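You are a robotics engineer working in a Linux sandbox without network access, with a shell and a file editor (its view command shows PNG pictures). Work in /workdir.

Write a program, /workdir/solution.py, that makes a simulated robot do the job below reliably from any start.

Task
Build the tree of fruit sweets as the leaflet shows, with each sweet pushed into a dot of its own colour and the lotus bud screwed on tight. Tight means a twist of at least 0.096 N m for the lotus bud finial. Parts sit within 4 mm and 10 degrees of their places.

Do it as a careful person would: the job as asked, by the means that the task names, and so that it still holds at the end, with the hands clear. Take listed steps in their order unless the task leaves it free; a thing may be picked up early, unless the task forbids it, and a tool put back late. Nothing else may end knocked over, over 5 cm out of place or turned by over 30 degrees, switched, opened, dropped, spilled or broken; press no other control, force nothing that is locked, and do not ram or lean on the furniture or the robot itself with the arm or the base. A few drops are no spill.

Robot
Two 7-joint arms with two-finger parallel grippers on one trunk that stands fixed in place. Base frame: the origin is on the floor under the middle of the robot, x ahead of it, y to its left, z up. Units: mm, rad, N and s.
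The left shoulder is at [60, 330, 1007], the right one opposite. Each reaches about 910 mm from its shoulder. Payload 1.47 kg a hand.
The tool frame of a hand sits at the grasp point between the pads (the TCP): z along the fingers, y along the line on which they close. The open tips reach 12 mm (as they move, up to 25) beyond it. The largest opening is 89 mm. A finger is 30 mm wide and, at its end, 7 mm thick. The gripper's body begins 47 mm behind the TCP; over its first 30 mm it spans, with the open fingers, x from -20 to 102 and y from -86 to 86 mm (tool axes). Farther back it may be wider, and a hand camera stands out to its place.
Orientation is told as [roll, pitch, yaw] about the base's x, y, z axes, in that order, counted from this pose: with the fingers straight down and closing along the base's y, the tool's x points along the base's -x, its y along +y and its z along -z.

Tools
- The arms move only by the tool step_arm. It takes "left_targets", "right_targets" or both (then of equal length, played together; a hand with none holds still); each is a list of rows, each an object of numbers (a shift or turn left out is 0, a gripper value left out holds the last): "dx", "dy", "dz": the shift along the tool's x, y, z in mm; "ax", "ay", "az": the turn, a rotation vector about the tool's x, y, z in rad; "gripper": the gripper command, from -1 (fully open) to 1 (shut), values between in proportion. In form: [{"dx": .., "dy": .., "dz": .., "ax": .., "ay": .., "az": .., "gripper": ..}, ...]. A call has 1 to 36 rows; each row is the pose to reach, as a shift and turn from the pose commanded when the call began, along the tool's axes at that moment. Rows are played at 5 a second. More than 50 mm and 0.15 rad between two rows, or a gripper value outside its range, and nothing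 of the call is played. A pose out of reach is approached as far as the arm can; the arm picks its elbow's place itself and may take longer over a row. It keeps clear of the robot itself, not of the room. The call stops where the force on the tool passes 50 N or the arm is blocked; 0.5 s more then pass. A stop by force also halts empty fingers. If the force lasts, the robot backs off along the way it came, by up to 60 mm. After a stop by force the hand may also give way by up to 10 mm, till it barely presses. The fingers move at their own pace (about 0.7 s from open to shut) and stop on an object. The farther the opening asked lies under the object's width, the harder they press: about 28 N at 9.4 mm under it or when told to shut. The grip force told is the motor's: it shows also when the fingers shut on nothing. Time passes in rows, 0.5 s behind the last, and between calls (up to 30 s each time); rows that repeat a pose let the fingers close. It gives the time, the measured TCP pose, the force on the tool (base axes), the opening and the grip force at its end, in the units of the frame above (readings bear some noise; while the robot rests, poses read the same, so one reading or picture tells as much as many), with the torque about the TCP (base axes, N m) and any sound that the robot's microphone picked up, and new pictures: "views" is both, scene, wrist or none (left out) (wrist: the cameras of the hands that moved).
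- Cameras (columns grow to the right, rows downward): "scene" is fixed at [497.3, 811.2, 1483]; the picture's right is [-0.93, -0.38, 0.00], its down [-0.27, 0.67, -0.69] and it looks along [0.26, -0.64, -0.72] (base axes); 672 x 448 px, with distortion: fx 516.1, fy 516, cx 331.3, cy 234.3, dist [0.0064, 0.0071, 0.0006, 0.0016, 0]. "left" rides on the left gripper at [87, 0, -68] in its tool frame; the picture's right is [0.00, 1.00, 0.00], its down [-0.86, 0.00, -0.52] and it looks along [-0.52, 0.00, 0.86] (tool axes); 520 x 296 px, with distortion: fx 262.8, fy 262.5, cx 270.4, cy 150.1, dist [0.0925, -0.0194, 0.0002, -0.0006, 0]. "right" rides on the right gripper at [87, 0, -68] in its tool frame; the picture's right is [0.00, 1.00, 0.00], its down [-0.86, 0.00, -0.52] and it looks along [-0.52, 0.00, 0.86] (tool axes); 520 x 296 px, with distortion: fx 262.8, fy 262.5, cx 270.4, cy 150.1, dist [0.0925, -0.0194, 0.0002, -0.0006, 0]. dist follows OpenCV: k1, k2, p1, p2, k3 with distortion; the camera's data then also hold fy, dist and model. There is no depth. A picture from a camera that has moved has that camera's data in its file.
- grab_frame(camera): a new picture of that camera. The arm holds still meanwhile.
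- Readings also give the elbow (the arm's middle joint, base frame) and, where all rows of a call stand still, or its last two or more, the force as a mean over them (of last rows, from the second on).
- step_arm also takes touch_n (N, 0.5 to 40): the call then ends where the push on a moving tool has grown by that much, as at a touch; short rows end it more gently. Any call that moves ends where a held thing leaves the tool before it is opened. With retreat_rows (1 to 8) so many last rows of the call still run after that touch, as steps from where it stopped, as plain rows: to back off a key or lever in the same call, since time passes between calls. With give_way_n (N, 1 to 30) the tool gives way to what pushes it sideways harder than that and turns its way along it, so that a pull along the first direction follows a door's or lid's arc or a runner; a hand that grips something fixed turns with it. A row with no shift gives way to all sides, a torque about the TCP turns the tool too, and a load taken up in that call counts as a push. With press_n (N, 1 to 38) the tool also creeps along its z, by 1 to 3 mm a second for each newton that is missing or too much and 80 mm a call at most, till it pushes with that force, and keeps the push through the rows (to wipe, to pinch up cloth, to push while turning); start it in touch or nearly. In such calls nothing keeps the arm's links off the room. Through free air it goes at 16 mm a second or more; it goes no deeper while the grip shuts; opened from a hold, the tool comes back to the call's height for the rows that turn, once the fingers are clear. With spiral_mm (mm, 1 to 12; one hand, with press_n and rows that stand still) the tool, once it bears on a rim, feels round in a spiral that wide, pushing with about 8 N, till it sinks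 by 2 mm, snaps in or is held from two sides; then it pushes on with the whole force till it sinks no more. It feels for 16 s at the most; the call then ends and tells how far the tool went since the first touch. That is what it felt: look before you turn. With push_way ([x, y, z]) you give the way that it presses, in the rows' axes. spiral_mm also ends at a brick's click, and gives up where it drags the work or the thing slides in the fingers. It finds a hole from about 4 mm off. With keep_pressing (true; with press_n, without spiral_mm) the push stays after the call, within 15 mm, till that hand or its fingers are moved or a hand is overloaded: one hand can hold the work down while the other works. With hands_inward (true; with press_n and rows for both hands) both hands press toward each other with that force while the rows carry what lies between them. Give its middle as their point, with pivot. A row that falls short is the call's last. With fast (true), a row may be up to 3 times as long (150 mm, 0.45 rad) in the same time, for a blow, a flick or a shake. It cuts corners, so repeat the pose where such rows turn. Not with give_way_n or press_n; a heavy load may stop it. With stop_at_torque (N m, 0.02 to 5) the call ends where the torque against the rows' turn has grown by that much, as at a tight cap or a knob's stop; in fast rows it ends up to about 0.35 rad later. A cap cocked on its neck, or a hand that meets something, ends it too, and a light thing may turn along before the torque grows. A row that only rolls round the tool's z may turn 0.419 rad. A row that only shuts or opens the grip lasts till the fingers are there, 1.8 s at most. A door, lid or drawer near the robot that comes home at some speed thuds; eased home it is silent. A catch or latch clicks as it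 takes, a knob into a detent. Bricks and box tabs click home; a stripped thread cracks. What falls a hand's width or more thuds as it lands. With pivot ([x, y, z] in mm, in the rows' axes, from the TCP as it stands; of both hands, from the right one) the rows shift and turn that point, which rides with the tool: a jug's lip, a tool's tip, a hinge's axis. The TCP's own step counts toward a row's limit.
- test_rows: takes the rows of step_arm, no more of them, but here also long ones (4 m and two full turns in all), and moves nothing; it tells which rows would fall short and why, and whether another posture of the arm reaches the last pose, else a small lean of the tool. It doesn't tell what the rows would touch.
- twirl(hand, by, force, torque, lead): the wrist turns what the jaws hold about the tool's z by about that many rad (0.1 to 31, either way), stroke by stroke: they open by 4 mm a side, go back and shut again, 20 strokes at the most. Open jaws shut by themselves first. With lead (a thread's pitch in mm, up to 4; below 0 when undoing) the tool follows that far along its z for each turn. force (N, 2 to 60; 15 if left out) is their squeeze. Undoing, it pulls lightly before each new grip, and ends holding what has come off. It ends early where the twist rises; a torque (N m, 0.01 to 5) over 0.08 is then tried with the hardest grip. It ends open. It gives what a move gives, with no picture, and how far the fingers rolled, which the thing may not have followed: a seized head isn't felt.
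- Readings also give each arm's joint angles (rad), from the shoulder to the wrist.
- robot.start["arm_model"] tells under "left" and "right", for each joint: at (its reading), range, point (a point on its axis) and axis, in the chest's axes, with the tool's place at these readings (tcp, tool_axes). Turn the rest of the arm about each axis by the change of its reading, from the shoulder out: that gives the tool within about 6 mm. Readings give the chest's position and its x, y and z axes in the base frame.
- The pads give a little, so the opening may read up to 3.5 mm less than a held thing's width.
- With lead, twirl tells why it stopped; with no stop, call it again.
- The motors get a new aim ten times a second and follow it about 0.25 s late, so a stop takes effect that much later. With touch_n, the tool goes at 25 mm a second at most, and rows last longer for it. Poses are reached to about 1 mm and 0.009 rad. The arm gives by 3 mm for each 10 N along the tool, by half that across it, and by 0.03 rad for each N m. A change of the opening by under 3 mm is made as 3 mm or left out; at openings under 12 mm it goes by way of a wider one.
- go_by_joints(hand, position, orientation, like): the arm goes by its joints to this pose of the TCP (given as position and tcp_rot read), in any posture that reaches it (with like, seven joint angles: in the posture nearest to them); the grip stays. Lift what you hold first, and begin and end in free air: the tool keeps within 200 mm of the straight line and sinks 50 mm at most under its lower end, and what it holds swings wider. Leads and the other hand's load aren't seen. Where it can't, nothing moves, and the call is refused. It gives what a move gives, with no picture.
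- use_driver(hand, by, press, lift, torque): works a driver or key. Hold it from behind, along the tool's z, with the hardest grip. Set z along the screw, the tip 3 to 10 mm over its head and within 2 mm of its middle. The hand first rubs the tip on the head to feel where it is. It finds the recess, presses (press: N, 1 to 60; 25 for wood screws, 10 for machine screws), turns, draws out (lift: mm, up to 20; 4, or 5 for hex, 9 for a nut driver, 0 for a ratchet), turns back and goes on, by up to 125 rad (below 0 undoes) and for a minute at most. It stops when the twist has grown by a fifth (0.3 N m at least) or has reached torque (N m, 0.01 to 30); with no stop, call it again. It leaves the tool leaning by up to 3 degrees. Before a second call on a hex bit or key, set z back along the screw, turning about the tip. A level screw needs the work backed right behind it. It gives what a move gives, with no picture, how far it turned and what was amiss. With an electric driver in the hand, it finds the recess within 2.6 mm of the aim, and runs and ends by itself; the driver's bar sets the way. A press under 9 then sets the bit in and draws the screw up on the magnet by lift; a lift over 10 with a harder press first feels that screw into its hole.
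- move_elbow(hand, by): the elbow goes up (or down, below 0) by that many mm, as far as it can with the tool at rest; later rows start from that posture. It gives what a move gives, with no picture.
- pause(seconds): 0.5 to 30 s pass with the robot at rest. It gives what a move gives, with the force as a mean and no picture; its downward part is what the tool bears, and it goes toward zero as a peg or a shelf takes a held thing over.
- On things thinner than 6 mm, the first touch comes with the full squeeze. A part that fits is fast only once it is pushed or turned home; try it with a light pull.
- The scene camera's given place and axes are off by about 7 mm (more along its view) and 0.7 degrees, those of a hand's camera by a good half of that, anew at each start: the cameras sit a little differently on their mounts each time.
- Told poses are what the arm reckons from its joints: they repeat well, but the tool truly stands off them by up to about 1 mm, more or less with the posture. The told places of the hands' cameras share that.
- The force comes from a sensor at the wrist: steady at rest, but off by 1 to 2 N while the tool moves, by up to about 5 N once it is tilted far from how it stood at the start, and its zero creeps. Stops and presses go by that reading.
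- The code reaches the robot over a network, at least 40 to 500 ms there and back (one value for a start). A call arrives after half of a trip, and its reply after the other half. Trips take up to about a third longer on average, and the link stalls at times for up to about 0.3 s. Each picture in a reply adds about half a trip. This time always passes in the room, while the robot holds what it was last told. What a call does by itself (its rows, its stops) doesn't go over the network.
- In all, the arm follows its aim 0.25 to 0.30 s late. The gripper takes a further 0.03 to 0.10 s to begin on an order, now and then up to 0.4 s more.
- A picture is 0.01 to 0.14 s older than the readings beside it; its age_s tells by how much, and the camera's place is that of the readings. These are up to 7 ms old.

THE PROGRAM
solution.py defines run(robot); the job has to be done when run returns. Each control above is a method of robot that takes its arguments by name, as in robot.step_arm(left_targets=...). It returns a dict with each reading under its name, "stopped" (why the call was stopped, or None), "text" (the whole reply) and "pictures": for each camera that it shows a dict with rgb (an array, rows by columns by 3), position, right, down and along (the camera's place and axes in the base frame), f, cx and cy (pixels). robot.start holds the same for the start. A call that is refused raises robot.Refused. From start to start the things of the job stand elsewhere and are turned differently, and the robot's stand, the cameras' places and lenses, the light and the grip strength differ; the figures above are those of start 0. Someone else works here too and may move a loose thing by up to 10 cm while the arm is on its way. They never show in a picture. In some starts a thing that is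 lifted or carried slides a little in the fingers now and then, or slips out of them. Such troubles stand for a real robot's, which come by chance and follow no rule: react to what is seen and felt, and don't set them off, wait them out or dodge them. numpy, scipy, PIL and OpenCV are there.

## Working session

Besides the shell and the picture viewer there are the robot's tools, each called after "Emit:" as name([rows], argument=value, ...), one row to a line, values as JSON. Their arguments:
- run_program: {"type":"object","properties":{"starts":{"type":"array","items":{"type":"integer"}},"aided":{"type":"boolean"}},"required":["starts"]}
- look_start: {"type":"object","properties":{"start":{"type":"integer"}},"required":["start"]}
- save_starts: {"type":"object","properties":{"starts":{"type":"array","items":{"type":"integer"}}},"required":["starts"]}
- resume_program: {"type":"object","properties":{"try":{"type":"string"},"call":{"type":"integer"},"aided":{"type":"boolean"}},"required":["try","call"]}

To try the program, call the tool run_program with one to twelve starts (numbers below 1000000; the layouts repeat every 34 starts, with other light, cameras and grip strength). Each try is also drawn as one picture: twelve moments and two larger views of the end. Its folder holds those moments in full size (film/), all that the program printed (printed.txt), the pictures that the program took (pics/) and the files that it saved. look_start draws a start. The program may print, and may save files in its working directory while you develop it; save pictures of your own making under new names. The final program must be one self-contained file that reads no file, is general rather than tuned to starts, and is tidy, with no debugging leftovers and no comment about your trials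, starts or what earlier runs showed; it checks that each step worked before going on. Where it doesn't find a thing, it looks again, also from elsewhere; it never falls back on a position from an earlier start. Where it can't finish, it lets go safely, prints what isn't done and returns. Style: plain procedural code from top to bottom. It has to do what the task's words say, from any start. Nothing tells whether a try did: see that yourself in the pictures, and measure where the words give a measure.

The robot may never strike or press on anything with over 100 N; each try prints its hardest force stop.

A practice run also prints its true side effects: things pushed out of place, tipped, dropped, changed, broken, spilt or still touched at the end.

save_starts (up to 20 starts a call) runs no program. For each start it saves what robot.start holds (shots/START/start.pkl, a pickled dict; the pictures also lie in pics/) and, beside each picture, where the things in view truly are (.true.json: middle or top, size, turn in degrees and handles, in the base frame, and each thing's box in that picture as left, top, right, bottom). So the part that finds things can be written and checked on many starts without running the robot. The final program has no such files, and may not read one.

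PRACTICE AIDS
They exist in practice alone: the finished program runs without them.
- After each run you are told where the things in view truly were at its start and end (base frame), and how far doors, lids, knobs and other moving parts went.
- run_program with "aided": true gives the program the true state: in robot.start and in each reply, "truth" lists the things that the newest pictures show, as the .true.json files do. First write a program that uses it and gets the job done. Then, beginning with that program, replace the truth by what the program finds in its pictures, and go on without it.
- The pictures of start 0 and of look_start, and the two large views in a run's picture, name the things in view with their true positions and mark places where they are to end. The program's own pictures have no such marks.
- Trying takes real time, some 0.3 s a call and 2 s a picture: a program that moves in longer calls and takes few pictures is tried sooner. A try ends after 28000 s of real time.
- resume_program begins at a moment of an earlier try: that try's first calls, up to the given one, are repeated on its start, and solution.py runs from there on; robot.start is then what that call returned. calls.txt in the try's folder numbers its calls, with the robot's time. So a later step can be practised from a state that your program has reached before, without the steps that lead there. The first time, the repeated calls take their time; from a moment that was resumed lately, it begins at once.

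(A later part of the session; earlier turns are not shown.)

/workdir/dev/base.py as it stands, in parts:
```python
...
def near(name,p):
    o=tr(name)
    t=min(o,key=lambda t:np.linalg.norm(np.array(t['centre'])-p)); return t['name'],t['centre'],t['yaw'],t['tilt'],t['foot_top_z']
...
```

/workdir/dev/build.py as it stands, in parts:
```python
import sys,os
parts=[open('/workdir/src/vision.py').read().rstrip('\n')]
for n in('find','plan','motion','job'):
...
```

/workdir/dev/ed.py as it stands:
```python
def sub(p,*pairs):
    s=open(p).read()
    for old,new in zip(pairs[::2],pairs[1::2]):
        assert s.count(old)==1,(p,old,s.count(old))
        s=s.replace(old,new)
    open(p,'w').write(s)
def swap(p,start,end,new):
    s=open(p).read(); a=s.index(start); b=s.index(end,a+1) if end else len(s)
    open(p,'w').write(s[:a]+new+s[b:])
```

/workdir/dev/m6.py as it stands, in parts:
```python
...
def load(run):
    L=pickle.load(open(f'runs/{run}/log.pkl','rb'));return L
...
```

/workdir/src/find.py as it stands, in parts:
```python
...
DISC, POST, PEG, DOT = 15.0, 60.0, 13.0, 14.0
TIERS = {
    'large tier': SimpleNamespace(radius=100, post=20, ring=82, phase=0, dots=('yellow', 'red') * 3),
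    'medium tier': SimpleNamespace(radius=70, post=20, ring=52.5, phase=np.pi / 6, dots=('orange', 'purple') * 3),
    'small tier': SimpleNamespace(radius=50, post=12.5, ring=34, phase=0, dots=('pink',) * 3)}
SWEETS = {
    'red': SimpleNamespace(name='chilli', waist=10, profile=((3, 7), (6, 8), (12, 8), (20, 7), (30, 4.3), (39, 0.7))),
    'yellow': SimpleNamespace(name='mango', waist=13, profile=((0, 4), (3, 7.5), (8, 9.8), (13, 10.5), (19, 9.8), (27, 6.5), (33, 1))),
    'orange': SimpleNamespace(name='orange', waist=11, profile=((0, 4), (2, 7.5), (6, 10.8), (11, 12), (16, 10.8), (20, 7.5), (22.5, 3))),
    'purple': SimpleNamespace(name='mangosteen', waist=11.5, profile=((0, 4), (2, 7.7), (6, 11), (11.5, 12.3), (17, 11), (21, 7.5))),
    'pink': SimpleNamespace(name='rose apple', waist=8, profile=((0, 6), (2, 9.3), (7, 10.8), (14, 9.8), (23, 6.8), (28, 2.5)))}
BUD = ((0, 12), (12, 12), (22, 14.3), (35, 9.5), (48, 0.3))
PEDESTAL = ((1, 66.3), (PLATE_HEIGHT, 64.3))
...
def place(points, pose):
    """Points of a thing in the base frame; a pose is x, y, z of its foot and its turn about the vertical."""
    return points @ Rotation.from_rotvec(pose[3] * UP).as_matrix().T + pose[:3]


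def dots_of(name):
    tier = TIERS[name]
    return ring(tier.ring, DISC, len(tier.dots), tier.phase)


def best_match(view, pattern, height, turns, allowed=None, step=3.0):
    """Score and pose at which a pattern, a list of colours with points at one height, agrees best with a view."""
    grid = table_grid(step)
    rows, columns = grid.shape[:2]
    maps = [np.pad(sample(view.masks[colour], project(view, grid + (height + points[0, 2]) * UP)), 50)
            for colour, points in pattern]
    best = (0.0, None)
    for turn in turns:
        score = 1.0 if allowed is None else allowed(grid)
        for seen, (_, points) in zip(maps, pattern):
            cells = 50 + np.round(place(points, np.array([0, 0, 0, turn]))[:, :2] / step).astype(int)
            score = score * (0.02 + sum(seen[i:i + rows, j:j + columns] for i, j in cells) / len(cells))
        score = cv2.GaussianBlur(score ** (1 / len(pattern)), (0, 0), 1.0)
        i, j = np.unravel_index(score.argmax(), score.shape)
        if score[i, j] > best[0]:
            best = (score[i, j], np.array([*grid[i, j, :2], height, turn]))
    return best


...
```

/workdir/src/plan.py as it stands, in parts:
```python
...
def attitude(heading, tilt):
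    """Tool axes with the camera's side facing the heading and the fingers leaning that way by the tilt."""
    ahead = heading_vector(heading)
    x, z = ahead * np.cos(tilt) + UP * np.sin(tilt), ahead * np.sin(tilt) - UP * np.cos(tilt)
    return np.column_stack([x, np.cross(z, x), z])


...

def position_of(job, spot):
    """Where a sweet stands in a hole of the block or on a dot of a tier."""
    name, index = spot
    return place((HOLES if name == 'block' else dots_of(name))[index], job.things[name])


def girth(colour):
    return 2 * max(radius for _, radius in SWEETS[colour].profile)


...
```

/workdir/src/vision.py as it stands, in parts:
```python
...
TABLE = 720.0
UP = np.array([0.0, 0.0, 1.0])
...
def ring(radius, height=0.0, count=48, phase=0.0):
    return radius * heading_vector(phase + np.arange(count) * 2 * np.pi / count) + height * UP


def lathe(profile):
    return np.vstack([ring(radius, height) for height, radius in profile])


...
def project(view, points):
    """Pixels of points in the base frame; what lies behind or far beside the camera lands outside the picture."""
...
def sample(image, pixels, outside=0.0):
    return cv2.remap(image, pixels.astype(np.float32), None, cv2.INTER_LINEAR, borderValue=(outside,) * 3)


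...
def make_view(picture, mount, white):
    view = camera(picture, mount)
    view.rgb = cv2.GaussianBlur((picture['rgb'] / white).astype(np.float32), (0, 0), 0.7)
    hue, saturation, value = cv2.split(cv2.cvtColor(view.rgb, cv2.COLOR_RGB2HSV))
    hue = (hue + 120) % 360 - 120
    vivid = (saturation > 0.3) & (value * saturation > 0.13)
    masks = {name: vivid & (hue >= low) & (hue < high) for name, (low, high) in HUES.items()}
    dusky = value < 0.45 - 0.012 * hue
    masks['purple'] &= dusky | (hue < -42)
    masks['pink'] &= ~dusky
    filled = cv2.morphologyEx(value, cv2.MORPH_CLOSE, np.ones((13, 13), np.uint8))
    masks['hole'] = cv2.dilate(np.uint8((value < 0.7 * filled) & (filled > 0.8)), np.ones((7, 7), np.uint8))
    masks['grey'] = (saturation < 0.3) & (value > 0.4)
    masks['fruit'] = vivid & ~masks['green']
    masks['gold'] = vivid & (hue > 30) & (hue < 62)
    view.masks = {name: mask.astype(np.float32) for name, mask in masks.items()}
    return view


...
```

```bash
cd /workdir; python - <<'E'
import sys; sys.path.insert(0,'dev')
from ed import *
sub('src/vision.py',"    view.masks = {","    masks['wood'] = (saturation > 0.22) & (saturation < 0.72) & (hue > 18) & (hue < 56) & (value > 0.45)\n    view.masks = {",
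"def lathe(profile):\n    return np.vstack([ring(radius, height) for height, radius in profile])","def lathe(profile, count=48):\n    return np.vstack([ring(radius, height, count, height) for height, radius in profile])")
s=open('src/find.py').read()
s+='''

def accounted_for(job, view):
    """The pixels that show gold or sweet colours of things whose places are known, painted from the table up."""
    shapes = []
    for name, pose in job.things.items():
        if name in TIERS:
            tier = TIERS[name]
            shapes += [(pose[2], 1, pose[:3] + lathe(((0, tier.radius), (DISC, tier.radius)))),
                       (pose[2] + 1, 0, pose[:3] + ring(tier.radius - 6, DISC)),
                       (pose[2] + 3, 1, pose[:3] + lathe(((DISC, tier.post + 1), (POST, tier.post + 1), (POST + PEG, 9))))]
            shapes += [(pose[2] + 2, 1, place(dot + ring(DOT + 1), pose)) for dot in dots_of(name)]
        elif name != 'block':
            shapes.append((pose[2], 1, pose[:3] + lathe(BUD if name == 'bud' else PEDESTAL)))
    for spot, colour in job.sweets.items():
        foot = position_of(job, spot)
        shapes.append((foot[2], 1, foot + lathe(SWEETS[colour].profile) * [1.15, 1.15, 1.05]))
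    known = np.zeros(view.rgb.shape[:2], np.uint8)
    for _, shown, cloud in sorted(shapes, key=lambda shape: shape[0]):
        cv2.fillConvexPoly(known, cv2.convexHull(project(view, cloud).round().astype(np.int32)), shown)
    return cv2.dilate(known, np.ones((5, 5), np.uint8)) > 0


def loose_pattern(kind):
    """The coloured points of a tier, the bud or a sweet in its own axes, and a point in the middle of its first colour."""
    if kind in TIERS:
        tier, dots = TIERS[kind], dots_of(kind)
        marks = [(colour, np.vstack([dot + ring(DOT - 1, count=6) for dot, its in zip(dots, tier.dots) if its == colour]))
                 for colour in dict.fromkeys(tier.dots)]
        return marks + [('green', ring(tier.ring + 6, DISC, len(dots), tier.phase + np.pi / len(dots)))], dots[0]
    if kind == 'bud':
        return [('gold', lathe(BUD, 10) * [0.95, 0.95, 1])], 22 * UP
    body = lathe([(height, radius) for height, radius in SWEETS[kind].profile if not 0 < height < 4 or kind != 'red'], 8)
    return [(kind, body), ('wood', lathe([(height, 1.2) for height in (-3, -6, -9, -12)], 3))], SWEETS[kind].waist * UP


def stray_map(job, view, kind):
    """How much of a loose thing's first colour lies round each pixel that no known thing accounts for."""
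    return cv2.blur(view.masks[loose_pattern(kind)[0][0][0]] * ~accounted_for(job, view), (9, 9))


def fit_loose(job, views, kind, near):
    """Score, foot point and turn of a thing that lies near a place in any attitude."""
    pattern, anchor = loose_pattern(kind)
    gaps = []
    for view in views:
        known = accounted_for(job, view)
        shown = [cv2.morphologyEx(view.masks[colour], cv2.MORPH_CLOSE, np.ones((4, 4), np.uint8)) > 0 for colour, _ in pattern]
        gaps.append([np.where(known & mask, 1.5, cv2.distanceTransform(np.uint8(~mask), cv2.DIST_L2, 3)).astype(np.float32) for mask in shown])
    around = np.arange(-120, 121, 4.0)
    cells = np.stack(np.meshgrid(near[0] + around, near[1] + around, np.arange(TABLE + 8, TABLE + 240, 4)), -1).reshape(len(around), -1, 3)
    strays = sum(np.sqrt(sample(stray_map(job, view, kind), project(view, cells)) + 1e-6) for view in views)
    peak = cells.reshape(-1, 3)[(strays - 0.001 * cells[..., 2]).argmax()]

    def scores(turns, anchors, spread):
        total = 1.0
        for index, (_, points) in enumerate(pattern):
            cloud = (points - anchor) @ turns.as_matrix().swapaxes(1, 2) + anchors[:, None]
            total *= 0.02 + np.mean([1 / (1 + (sample(gap[index], project(view, cloud), 4.0) / spread) ** 2)
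                                     for view, gap in zip(views, gaps)], (0, 2))
        return total ** (1 / len(pattern))

    random, size = np.random.default_rng(0), max(np.linalg.norm(points - anchor, axis=1).max() for _, points in pattern)
    turns, anchors = Rotation.random(8000, random), np.tile(peak, (8000, 1))
    for spread in np.geomspace(0.1 * size + 3, 0.5, 14):
        score = scores(turns, anchors, spread + 1)
        best = score.argsort()[-40:]
        turns = Rotation.from_rotvec(random.normal(0, spread / size, (1200, 3))) * turns[best.repeat(30)]
        anchors = anchors[best.repeat(30)] + random.normal(0, 0.6 * spread, (1200, 3))
    turn = turns[-1]
    return score.max(), anchors[-30:].mean(0) - turns[-30:].mean().apply(anchor), turns[-30:].mean()
'''
open('src/find.py','w').write(s)
p=open('src/plan.py').read(); a=p.index('def position_of'); b=p.index('def girth')
sub('src/find.py','def best_match',p[a:b]+'def best_match'); open('src/plan.py','w').write(p[:a]+p[b:])
E
cat > dev/t9.py <<'E'
import pickle,sys,time; sys.path[:0]=['src']
from job import *
np.set_printoptions(suppress=True,precision=1,linewidth=220)
N={'red':'chilli','yellow':'mango ','orange':'orange','purple':'mangosteen','pink':'rose','bud':'bud','small tier':'small','large tier':'large'}
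cases=[(3,38,'bud'),(0,40,'bud'),(6,38,'bud'),(8,40,'bud'),(3,22,'small tier'),(8,24,'small tier'),(3,78,'orange'),(3,94,'purple'),(3,94,'red'),(3,110,'orange'),(3,168,'purple'),(3,215,'pink'),(3,231,'yellow'),(3,231,'red'),(3,247,'pink'),(8,80,'yellow'),(8,96,'purple'),(8,96,'orange'),(8,153,'pink'),(8,185,'pink'),(8,225,'red'),(8,257,'yellow'),(8,80,'purple'),(3,78,'yellow')]
ims=[];D={}
for s,i,kind in cases:
    L=D.setdefault(s,pickle.load(open(f'runs/013_start{s}/log.pkl','rb')))
    idx=[k for k in range(i,i+6) if L[k][0]=='grab_frame']; st=L[idx[0]][3]; job=SimpleNamespace(**st)
    if kind=='small tier': job.things={k:v for k,v in job.things.items() if k!=kind}
    views=[make_view(L[k][2]['pictures']['left'],job.mounts['left'],job.whites['left']) for k in idx]
    v=views[0]; near=v.origin+v.axes[:,2]*330
    t0=time.time(); sc,foot,turn=fit_loose(job,views,kind,near); u=turn.apply(UP)
    H={'red':12.5,'yellow':9.5,'orange':4.5,'purple':5.5,'pink':7,'bud':24,'small tier':36}[kind]; c=foot+H*u
    T=[t for k in idx for t in L[k][2]['truth'] if N[kind] in t['name']]; t=min(T,key=lambda t:np.linalg.norm(t['centre']-c)) if T else None
    print(s,i,kind,f'{sc:.2f} {time.time()-t0:.1f}s',c,'lean',round(np.degrees(np.arccos(u[2]))),t and (c-t['centre'],t['tilt']))
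    row=[]
    for v in views:
        x,y=project(v,c).round().astype(int); R=60 if 'tier' in kind else 36
        im=cv2.resize(cv2.getRectSubPix(v.picture['rgb'],(2*R,2*R),(float(x),float(y))),(170,170),interpolation=cv2.INTER_CUBIC)
        for col,pts in loose_pattern(kind)[0]:
            for p in (project(v,turn.apply(pts)+foot)-[x,y]+R)*85/R: cv2.circle(im,tuple(int(a) for a in p),1,(0,255,255),-1)
        row.append(im)
    ims.append(np.hstack((row+row)[:3]))
cv2.imwrite('/tmp/a.png',np.vstack([np.hstack(ims[k:k+3]) for k in range(0,len(ims),3)])[...,::-1])
E
python dev/t9.py | sed 's/array//'
```

```text
3 38 bud 1.02 0.9s [634.9 617.4 722.5] lean 157 None
0 40 bud 1.02 0.8s [666.1 624.4 742.9] lean 2 None
6 38 bud 1.02 0.8s [674.1 654.5 743. ] lean 4 None
8 40 bud 1.02 0.7s [629.  684.1 729.9] lean 38 None
3 22 small tier 0.92 0.5s [605.1 321.9 757.2] lean 2 (([-0.9, -0.1,  1.2]), 0)
8 24 small tier 0.92 0.3s [603.9 294.2 756.9] lean 2 (([-1.1,  0.2,  0.9]), 0)
3 78 orange 1.01 0.6s [647.6 373.4 734.5] lean 84 (([0.6, 0.4, 2.5]), 90)
3 94 purple 0.67 0.5s [611.6 542.9 724.5] lean 51 (([-5.4, -1.1, -5.5]), 62)
3 94 red 0.91 0.4s [612.7 513.5 720.6] lean 119 (([-2.3, -2.5, -7.4]), 91)
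3 110 orange 0.99 0.6s [599.3 -88.2 753.8] lean 91 (([-0.7,  1.8, -1.2]), 90)
3 168 purple 0.97 0.5s [714.9 576.6 732.2] lean 93 (([-0.1,  1.6, -0.8]), 90)
3 215 pink 0.74 0.5s [765.3 565.7 733.2] lean 99 None
3 231 yellow 0.93 0.5s [588.7 592.1 715.6] lean 109 (([-125.3,  -35.9,  -15.4]), 88)
3 231 red 0.77 0.4s [780.4 688.  730.8] lean 39 (([-5.6, 15. ,  2.8]), 91)Traceback (most recent call last):
  File "/workdir/dev/t9.py", line 11, in <module>
    views=[make_view(L[k][2]['pictures']['left'],job.mounts['left'],job.whites['left']) for k in idx]
                     ~~~~~~~~~~~~~~~~~~~^^^^^^^^
KeyError: 'left'
```

```bash
cd /workdir; sed -i "s/if L\[k\]\[0\]=='grab_frame'\]/if L[k][0]=='grab_frame' and 'left' in L[k][2]['pictures']]/" dev/t9.py; python dev/t9.py | sed 's/array//' | tail -10
```

```text
3 247 pink 0.79 0.9s [ 640.2 -100.8  740.1] lean 153 None
8 80 yellow 0.96 1.0s [742.8 419.9 733.2] lean 150 (([ -4.2,  -4.1, -12.8]), 88)
8 96 purple 0.98 0.9s [653.7 606.4 736. ] lean 133 (([-1.3,  1.4, -2. ]), 133)
8 96 orange 0.92 0.7s [658.7 551.9 737.5] lean 58 (([ 2.7, -0.1,  8.5]), 61)
8 153 pink 0.99 0.4s [692.1 492.  731.9] lean 113 None
8 185 pink 0.97 0.5s [714.3 -47.9 734.7] lean 105 None
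8 225 red 0.67 0.4s [630.4 487.8 727. ] lean 100 (([ 8.4,  0.8, -1. ]), 91)
8 257 yellow 0.58 0.6s [ 697.4 -165.3  720.7] lean 169 (([ -91.6, -161.3,  -11.3]), 106)
8 80 purple 0.39 0.9s [700.4 489.7 731.6] lean 115 (([ 44.4, 557.7, -15.4]), 0)
3 78 yellow 0.74 1.0s [650.3 351.4 723.2] lean 129 (([ 45.3, 418.4, -27.8]), 0)
```

View /tmp/a.png

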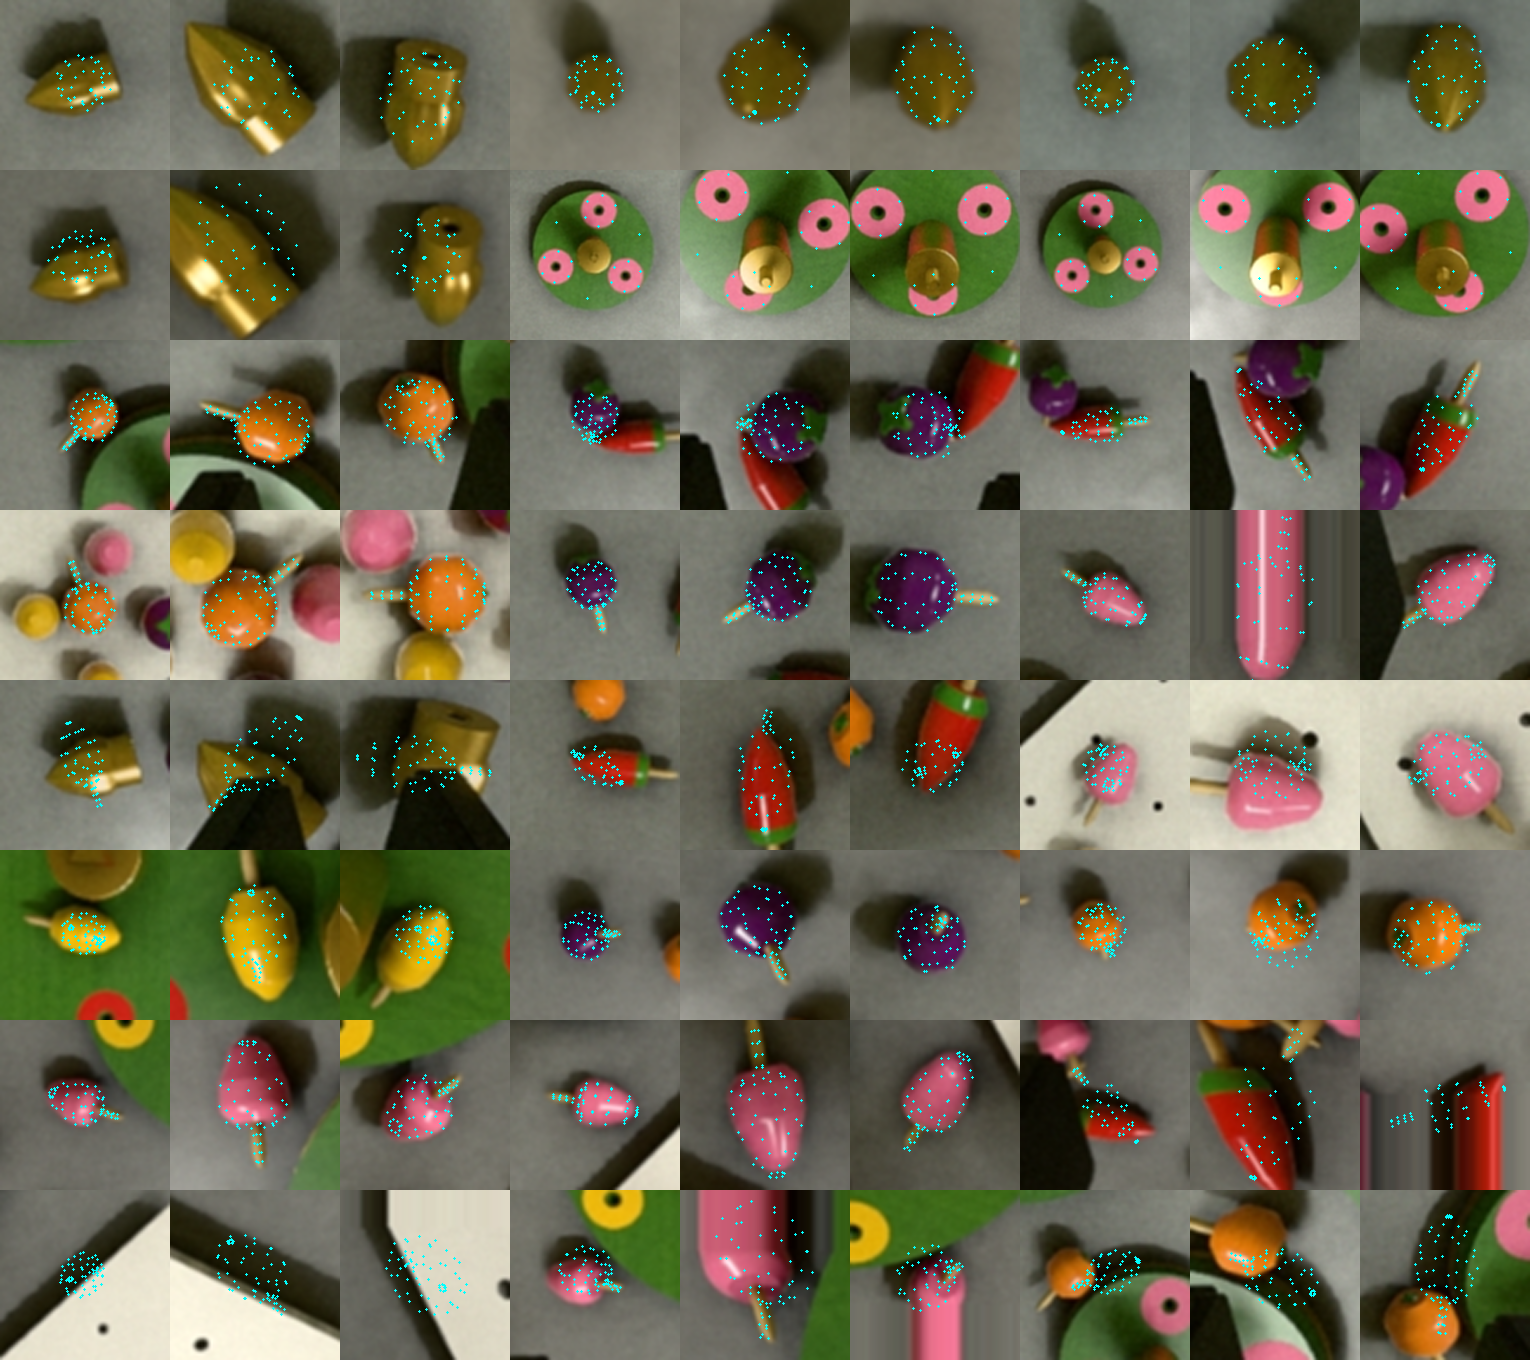

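```bash
cd /workdir; wc -l src/*.py dev/*.py; cat src/vision.py
```

```text
   205 src/find.py
   421 src/job.py
   108 src/motion.py
   191 src/plan.py
   132 src/vision.py
    54 dev/base.py
     7 dev/build.py
    19 dev/cam.py
    37 dev/col.py
    15 dev/col2.py
    11 dev/data.py
    22 dev/dr.py
    51 dev/drop.py
    30 dev/e1.py
    37 dev/e2.py
    33 dev/e3.py
    39 dev/e4.py
    18 dev/e5.py
    18 dev/e6.py
     9 dev/ed.py
    10 dev/jl.py
    11 dev/lp.py
    44 dev/m1.py
    18 dev/m2.py
    20 dev/m3.py
    19 dev/m4.py
    40 dev/m5.py
    45 dev/m6.py
    23 dev/m7.py
    19 dev/m8.py
    14 dev/m9.py
    12 dev/mont.py
    14 dev/sh.py
    24 dev/sl.py
    25 dev/t1.py
    33 dev/t2.py
    16 dev/t3.py
    16 dev/t4.py
    15 dev/t5.py
    33 dev/t6.py
    15 dev/t7.py
    18 dev/t8.py
    25 dev/t9.py
    22 dev/tilt.py
    29 dev/tr.py
    58 dev/wrap.py
  2075 total
import itertools
from types import SimpleNamespace

import cv2
import numpy as np
from scipy.optimize import least_squares
from scipy.spatial.transform import Rotation

TABLE = 720.0
UP = np.array([0.0, 0.0, 1.0])
THIRD = 2 * np.pi / 3
HUES = {'purple': (-85, -8), 'pink': (-42, -1), 'red': (-1, 19), 'orange': (19, 38), 'yellow': (38, 62),
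        'green': (66, 135)}
TINTS = {'purple': (0.55, 0.18, 0.53), 'pink': (1.7, 0.85, 1.15), 'red': (1.2, 0.2, 0.05), 'orange': (1.5, 0.85, 0.1),
         'yellow': (1.5, 1.2, 0.1), 'green': (0.43, 0.74, 0.12), 'grey': (1.0, 1.0, 1.0)}


def wrap(angle, period=2 * np.pi):
    return (angle + period / 2) % period - period / 2


def distance(a, b):
    return np.linalg.norm(np.asarray(a)[..., :2] - np.asarray(b)[..., :2], axis=-1)


def heading_vector(angle):
    return np.stack([np.cos(angle), np.sin(angle), np.zeros_like(angle)], -1)


def ring(radius, height=0.0, count=48, phase=0.0):
    return radius * heading_vector(phase + np.arange(count) * 2 * np.pi / count) + height * UP


def lathe(profile, count=48):
    return np.vstack([ring(radius, height, count, height) for height, radius in profile])


def camera(picture, mount):
    u, _, v = np.linalg.svd(np.array([picture['right'], picture['down'], picture['along']], float).T)
    axes = u @ v
    return SimpleNamespace(picture=picture, origin=np.array(picture['position']) + axes @ mount[:3],
                           axes=axes @ Rotation.from_rotvec(mount[3:]).as_matrix())


def project(view, points):
    """Pixels of points in the base frame; what lies behind or far beside the camera lands outside the picture."""
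    picture = view.picture
    local = (np.asarray(points, float) - view.origin) @ view.axes
    depth = np.maximum(local[..., 2], 1e-3)
    x, y = np.clip(local[..., 0] / depth, -1.5, 1.5), np.clip(local[..., 1] / depth, -1.5, 1.5)
    k1, k2, p1, p2, k3 = picture['dist']
    r2 = np.minimum(x * x + y * y, 2.0)
    gain = 1 + r2 * (k1 + r2 * (k2 + r2 * k3))
    return np.stack([picture['f'] * (x * gain + 2 * p1 * x * y + p2 * (r2 + 2 * x * x)) + picture['cx'],
                     picture['fy'] * (y * gain + 2 * p2 * x * y + p1 * (r2 + 2 * y * y)) + picture['cy']], -1)


def well_in_view(view, point, margin=25):
    rows, columns = view.picture['rgb'].shape[:2]
    column, row = project(view, point)
    return margin < column < columns - margin and margin < row < rows - margin


def sample(image, pixels, outside=0.0):
    return cv2.remap(image, pixels.astype(np.float32), None, cv2.INTER_LINEAR, borderValue=(outside,) * 3)


def table_grid(step):
    return np.stack(np.meshgrid(np.arange(480, 980, step), np.arange(-520, 760, step), [0.0], indexing='ij'), -1)[:, :, 0]


def table_white(picture):
    """The colour of the bare grey table in this camera."""
    pixels = project(camera(picture, np.zeros(6)), table_grid(10)[5:40] + TABLE * UP)
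    colours = sample(picture['rgb'], pixels).reshape(-1, 3)
    return np.median(colours[(colours.min(1) > 0.65 * colours.max(1)) & (colours.min(1) > 45)], 0)


def make_view(picture, mount, white):
    view = camera(picture, mount)
    view.rgb = cv2.GaussianBlur((picture['rgb'] / white).astype(np.float32), (0, 0), 0.7)
    hue, saturation, value = cv2.split(cv2.cvtColor(view.rgb, cv2.COLOR_RGB2HSV))
    hue = (hue + 120) % 360 - 120
    vivid = (saturation > 0.3) & (value * saturation > 0.13)
    masks = {name: vivid & (hue >= low) & (hue < high) for name, (low, high) in HUES.items()}
    dusky = value < 0.45 - 0.012 * hue
    masks['purple'] &= dusky | (hue < -42)
    masks['pink'] &= ~dusky
    filled = cv2.morphologyEx(value, cv2.MORPH_CLOSE, np.ones((13, 13), np.uint8))
    masks['hole'] = cv2.dilate(np.uint8((value < 0.7 * filled) & (filled > 0.8)), np.ones((7, 7), np.uint8))
    masks['grey'] = (saturation < 0.3) & (value > 0.4)
    masks['fruit'] = vivid & ~masks['green']
    masks['gold'] = vivid & (hue > 30) & (hue < 62)
    masks['wood'] = (saturation > 0.22) & (saturation < 0.72) & (hue > 18) & (hue < 56) & (value > 0.45)
    view.masks = {name: mask.astype(np.float32) for name, mask in masks.items()}
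    return view


def contrast(inside, outside):
    """Channel weights that tell two colours apart whatever gloss or grey is added to them."""
    weights = np.subtract(TINTS[inside], TINTS[outside])
    weights -= weights.mean()
    return weights / (weights @ weights)


def outline_shift(view, cloud, weights, span, rough=0.4):
    """How far (pixels) the outline of a convex body lies from that of the cloud; None if it is not clearly seen."""
    field = view.rgb @ np.float32(weights)
    normals = ring(1, count=40)[:, :2]
    pixels = project(view, cloud)
    rim = pixels[(pixels @ normals.T).argmax(0)]
    design = np.c_[normals, np.ones(len(normals))]
    scale = view.picture['f'] / max((cloud.mean(0) - view.origin) @ view.axes[:, 2], 30)
    shift, tolerance = np.zeros(2), 0.5 + rough * scale
    for reach in (span * scale + 2, span * scale / 2 + 2, 1.5 * scale + 2):
        steps = np.arange(-reach, reach, 0.5)
        profiles = sample(field, rim[:, None] + shift + steps[:, None] * normals[:, None], np.nan)
        fall = np.nan_to_num(profiles[:, :-3] - profiles[:, 3:])
        peak = fall.max(1)
        near = abs(np.arange(fall.shape[1]) - fall.argmax(1)[:, None]) < 6
        share = np.maximum(fall - 0.5 * peak[:, None], 0) * near + 1e-9
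        offsets = share @ (steps[:-3] + 0.75) / share.sum(1)
        strong = (peak > max(0.05, 0.25 * np.percentile(peak, 75))) & np.isfinite(profiles).all(1)
        if strong.mean() < 0.6:
            return None
        fit = np.zeros(3)
        for width in (reach, reach / 2, reach / 4 + 0.3, tolerance, tolerance):
            trust = strong / (1 + ((offsets - design @ fit) / width) ** 2) ** 2
            fit = np.linalg.solve(design.T * trust @ design + np.diag([1e-3, 1e-3, 1]), design.T * trust @ offsets)
        shift += fit[:2]
    agree = strong & (abs(offsets - design @ fit) < tolerance)
    return shift if agree.mean() > 0.62 and abs(fit[2]) < 0.8 + 1.2 * scale else None
```

```bash
cd /workdir; cat src/find.py
```

```text
from vision import *
#--
PLATE_HEIGHT, PLATE_RADIUS = 52.0, 67.0
DISC, POST, PEG, DOT = 15.0, 60.0, 13.0, 14.0
TIERS = {
    'large tier': SimpleNamespace(radius=100, post=20, ring=82, phase=0, dots=('yellow', 'red') * 3),
    'medium tier': SimpleNamespace(radius=70, post=20, ring=52.5, phase=np.pi / 6, dots=('orange', 'purple') * 3),
    'small tier': SimpleNamespace(radius=50, post=12.5, ring=34, phase=0, dots=('pink',) * 3)}
SWEETS = {
    'red': SimpleNamespace(name='chilli', waist=10, profile=((3, 7), (6, 8), (12, 8), (20, 7), (30, 4.3), (39, 0.7))),
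    'yellow': SimpleNamespace(name='mango', waist=13, profile=((0, 4), (3, 7.5), (8, 9.8), (13, 10.5), (19, 9.8), (27, 6.5), (33, 1))),
    'orange': SimpleNamespace(name='orange', waist=11, profile=((0, 4), (2, 7.5), (6, 10.8), (11, 12), (16, 10.8), (20, 7.5), (22.5, 3))),
    'purple': SimpleNamespace(name='mangosteen', waist=11.5, profile=((0, 4), (2, 7.7), (6, 11), (11.5, 12.3), (17, 11), (21, 7.5))),
    'pink': SimpleNamespace(name='rose apple', waist=8, profile=((0, 6), (2, 9.3), (7, 10.8), (14, 9.8), (23, 6.8), (28, 2.5)))}
BUD = ((0, 12), (12, 12), (22, 14.3), (35, 9.5), (48, 0.3))
PEDESTAL = ((1, 66.3), (PLATE_HEIGHT, 64.3))
GOLD_ON_GREY = (1.4, 0.0, -0.85)
BLOCK_TOP, PITCH, PIN = 22.0, 44.0, 14.0
HOLES = np.array([(PITCH * i, PITCH * j, BLOCK_TOP) for i in (-1, 0, 1) for j in (-2, -1, 0, 1, 2)])


def place(points, pose):
    """Points of a thing in the base frame; a pose is x, y, z of its foot and its turn about the vertical."""
    return points @ Rotation.from_rotvec(pose[3] * UP).as_matrix().T + pose[:3]


def dots_of(name):
    tier = TIERS[name]
    return ring(tier.ring, DISC, len(tier.dots), tier.phase)


def position_of(job, spot):
    """Where a sweet stands in a hole of the block or on a dot of a tier."""
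    name, index = spot
    return place((HOLES if name == 'block' else dots_of(name))[index], job.things[name])


def best_match(view, pattern, height, turns, allowed=None, step=3.0):
    """Score and pose at which a pattern, a list of colours with points at one height, agrees best with a view."""
    grid = table_grid(step)
    rows, columns = grid.shape[:2]
    maps = [np.pad(sample(view.masks[colour], project(view, grid + (height + points[0, 2]) * UP)), 50)
            for colour, points in pattern]
    best = (0.0, None)
    for turn in turns:
        score = 1.0 if allowed is None else allowed(grid)
        for seen, (_, points) in zip(maps, pattern):
            cells = 50 + np.round(place(points, np.array([0, 0, 0, turn]))[:, :2] / step).astype(int)
            score = score * (0.02 + sum(seen[i:i + rows, j:j + columns] for i, j in cells) / len(cells))
        score = cv2.GaussianBlur(score ** (1 / len(pattern)), (0, 0), 1.0)
        i, j = np.unravel_index(score.argmax(), score.shape)
        if score[i, j] > best[0]:
            best = (score[i, j], np.array([*grid[i, j, :2], height, turn]))
    return best


def pattern_of(job, name):
    """The colours by which a thing is known, and the turns that have to be tried."""
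    if name in TIERS:
        tier, count = TIERS[name], len(TIERS[name].dots)
        marks = [(colour, np.vstack([dot + ring(9, count=4) for dot, its in zip(dots_of(name), tier.dots) if its == colour]))
                 for colour in dict.fromkeys(tier.dots)]
        leaf = ring(tier.ring + 6, DISC, count, tier.phase + np.pi / count)
        return marks + [('green', leaf)], np.arange(-THIRD / 2, THIRD / 2, 6 / tier.ring)
    if name == 'pedestal':
        return [('gold', ring(60, PLATE_HEIGHT, 16)), ('gold', ring(35, PLATE_HEIGHT, 8)), ('gold', ring(60, 0, 16)),
                ('grey', ring(73, PLATE_HEIGHT, 16))], [0.0]
    if name == 'bud':
        return [('gold', ring(5, z, 4)) for z in (8, 22, 34)] + [('grey', ring(32, 22, 12))] * 2, [0.0]
    gaps = np.array([(PITCH * i, PITCH * j, BLOCK_TOP) for i in (-0.5, 0.5) for j in (-1.5, -0.5, 0.5, 1.5)])
    if not job.sweets:
        return [('fruit', (HOLES[:, None] + ring(5, 11, 3)).reshape(-1, 3)), ('grey', gaps)], np.arange(-1.57, 1.57, 0.06)
    kinds = np.array([job.sweets.get(('block', index), 'hole') for index in range(len(HOLES))])
    marks = [(kind, (HOLES[kinds == kind, None] + (ring(0, 0, 1) if kind == 'hole' else ring(5, 11, 3))).reshape(-1, 3)) for kind in set(kinds)]
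    return marks + [('grey', gaps)], np.arange(0, 2 * np.pi, 0.05)


def marks_of(job, name):
    """The outlines by which a thing is measured: a point of it, the body round that point, its contrast and roughness."""
    if name in TIERS:
        return [(dot, np.vstack([ring(DOT)] + [lathe(SWEETS[colour].profile)] * ((name, index) in job.sweets)), contrast(colour, 'green'), 0.4)
                for index, (dot, colour) in enumerate(zip(dots_of(name), TIERS[name].dots))]
    if name == 'block':
        return [(HOLES[index], lathe(SWEETS[colour].profile), contrast(colour, 'grey'), 0.5)
                for (owner, index), colour in job.sweets.items() if owner == 'block']
    if name == 'pedestal':
        return [(PLATE_HEIGHT * UP, lathe(PEDESTAL) - PLATE_HEIGHT * UP, GOLD_ON_GREY, 1.1)]
    return [(22 * UP, lathe(BUD) - 22 * UP, GOLD_ON_GREY, 0.7)]


def sightings(job, view, name, pose, span):
    """Points of a thing with the pixels at which they are seen."""
    seen = []
    for point, body, weights, rough in marks_of(job, name):
        shift = outline_shift(view, body + place(point, pose), weights, span, rough)
        if shift is not None:
            seen.append((point, project(view, place(point, pose)) + shift))
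    return seen


def measure(job, view, name, pose):
    """The exact pose of a thing that stands near this pose, and whether enough of the marks in view agree on it."""
    for span in (5, 2.5):
        seen = sightings(job, view, name, pose, span)
        if not seen:
            return pose, False
        points, pixels = map(np.array, zip(*seen))
        changed = lambda change: pose + [change[0], change[1], 0, change[2] / 100]
        fit = least_squares(lambda change: np.r_[(project(view, place(points, changed(change))) - pixels).ravel(),
                                                 change * [0.02, 0.02, 0.3]], np.zeros(3), loss='soft_l1', f_scale=0.5)
        pose, agreed = changed(fit.x), (np.hypot(*fit.fun[:-3].reshape(-1, 2).T) < 2.5).sum()
    in_view = sum(well_in_view(view, place(point, pose)) for point, *_ in marks_of(job, name))
    return pose, agreed >= (2 if name in TIERS else max(1, 0.45 * in_view))


def peg_turn(view, pose):
    """The turn of the pedestal's three-sided peg, from the edges between its bright top and its dark sides."""
    brightness = np.log(view.rgb.sum(-1) + 0.1)
    along = np.linspace(-6.5, 6.5, 12)
    shifts = np.array([(x, y, 0) for x in np.arange(-2.5, 2.6, 0.5) for y in np.arange(-2.5, 2.6, 0.5)])
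    top = pose[:3] + (PLATE_HEIGHT + PEG) * UP + shifts[:, None]
    steps = []
    for turn in np.radians(np.arange(360)):
        edge = top + along[:, None] * heading_vector(turn + np.pi / 2)
        inner, outer = (sample(brightness, project(view, edge - depth * heading_vector(turn))) for depth in (3.7, 5.6))
        steps.append(np.sort(inner - outer)[:, :9].mean(1))
    score = np.reshape(steps, (3, 120, -1)).sum(0).max(1)
    return wrap(np.radians(score.argmax()), THIRD), score.max()


def sweet_colours(view, pose):
    """For each hole of the block, how much of each colour stands in it."""
    pixels = project(view, place(HOLES, pose)[:, None] + np.vstack([ring(radius, 11, 12) for radius in (3, 6, 9)]))
    return np.stack([sample(view.masks[colour], pixels).mean(1) for colour in SWEETS], 1)


def accounted_for(job, view):
    """The pixels that show gold or sweet colours of things whose places are known, painted from the table up."""
    shapes = []
    for name, pose in job.things.items():
        if name in TIERS:
            tier = TIERS[name]
            shapes += [(pose[2], 1, pose[:3] + lathe(((0, tier.radius), (DISC, tier.radius)))),
                       (pose[2] + 1, 0, pose[:3] + ring(tier.radius - 6, DISC)),
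                       (pose[2] + 3, 1, pose[:3] + lathe(((DISC, tier.post + 1), (POST, tier.post + 1), (POST + PEG, 9))))]
            shapes += [(pose[2] + 2, 1, place(dot + ring(DOT + 1), pose)) for dot in dots_of(name)]
        elif name != 'block':
            shapes.append((pose[2], 1, pose[:3] + lathe(BUD if name == 'bud' else PEDESTAL)))
    for spot, colour in job.sweets.items():
        foot = position_of(job, spot)
        shapes.append((foot[2], 1, foot + lathe(SWEETS[colour].profile) * [1.15, 1.15, 1.05]))
    known = np.zeros(view.rgb.shape[:2], np.uint8)
    for _, shown, cloud in sorted(shapes, key=lambda shape: shape[0]):
        cv2.fillConvexPoly(known, cv2.convexHull(project(view, cloud).round().astype(np.int32)), shown)
    return cv2.dilate(known, np.ones((5, 5), np.uint8)) > 0


def loose_pattern(kind):
    """The coloured points of a tier, the bud or a sweet in its own axes, and a point in the middle of its first colour."""
    if kind in TIERS:
        tier, dots = TIERS[kind], dots_of(kind)
        marks = [(colour, np.vstack([dot + ring(DOT - 1, count=6) for dot, its in zip(dots, tier.dots) if its == colour]))
                 for colour in dict.fromkeys(tier.dots)]
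        return marks + [('green', ring(tier.ring + 6, DISC, len(dots), tier.phase + np.pi / len(dots)))], dots[0]
    if kind == 'bud':
        return [('gold', lathe(BUD, 10) * [0.95, 0.95, 1])], 22 * UP
    body = lathe([(height, radius) for height, radius in SWEETS[kind].profile if not 0 < height < 4 or kind != 'red'], 8)
    return [(kind, body), ('wood', lathe([(height, 1.2) for height in (-3, -6, -9, -12)], 3))], SWEETS[kind].waist * UP


def stray_map(job, view, kind):
    """How much of a loose thing's first colour lies round each pixel that no known thing accounts for."""
    return cv2.blur(view.masks[loose_pattern(kind)[0][0][0]] * ~accounted_for(job, view), (9, 9))


def fit_loose(job, views, kind, near):
    """Score, foot point and turn of a thing that lies near a place in any attitude."""
    pattern, anchor = loose_pattern(kind)
    gaps = []
    for view in views:
        known = accounted_for(job, view)
        shown = [cv2.morphologyEx(view.masks[colour], cv2.MORPH_CLOSE, np.ones((4, 4), np.uint8)) > 0 for colour, _ in pattern]
        gaps.append([np.where(known & mask, 1.5, cv2.distanceTransform(np.uint8(~mask), cv2.DIST_L2, 3)).astype(np.float32) for mask in shown])
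    around = np.arange(-120, 121, 4.0)
    cells = np.stack(np.meshgrid(near[0] + around, near[1] + around, np.arange(TABLE + 8, TABLE + 240, 4)), -1).reshape(len(around), -1, 3)
    strays = sum(np.sqrt(sample(stray_map(job, view, kind), project(view, cells)) + 1e-6) for view in views)
    peak = cells.reshape(-1, 3)[(strays - 0.001 * cells[..., 2]).argmax()]

    def scores(turns, anchors, spread):
        total = 1.0
        for index, (_, points) in enumerate(pattern):
            cloud = (points - anchor) @ turns.as_matrix().swapaxes(1, 2) + anchors[:, None]
            total *= 0.02 + np.mean([1 / (1 + (sample(gap[index], project(view, cloud), 4.0) / spread) ** 2)
                                     for view, gap in zip(views, gaps)], (0, 2))
        return total ** (1 / len(pattern))

    random, size = np.random.default_rng(0), max(np.linalg.norm(points - anchor, axis=1).max() for _, points in pattern)
    turns, anchors = Rotation.random(8000, random), np.tile(peak, (8000, 1))
    for spread in np.geomspace(0.1 * size + 3, 0.5, 14):
        score = scores(turns, anchors, spread + 1)
        best = score.argsort()[-40:]
        turns = Rotation.from_rotvec(random.normal(0, spread / size, (1200, 3))) * turns[best.repeat(30)]
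        anchors = anchors[best.repeat(30)] + random.normal(0, 0.6 * spread, (1200, 3))
    turn = turns[-1]
    return score.max(), anchors[-30:].mean(0) - turns[-30:].mean().apply(anchor), turns[-30:].mean()
```

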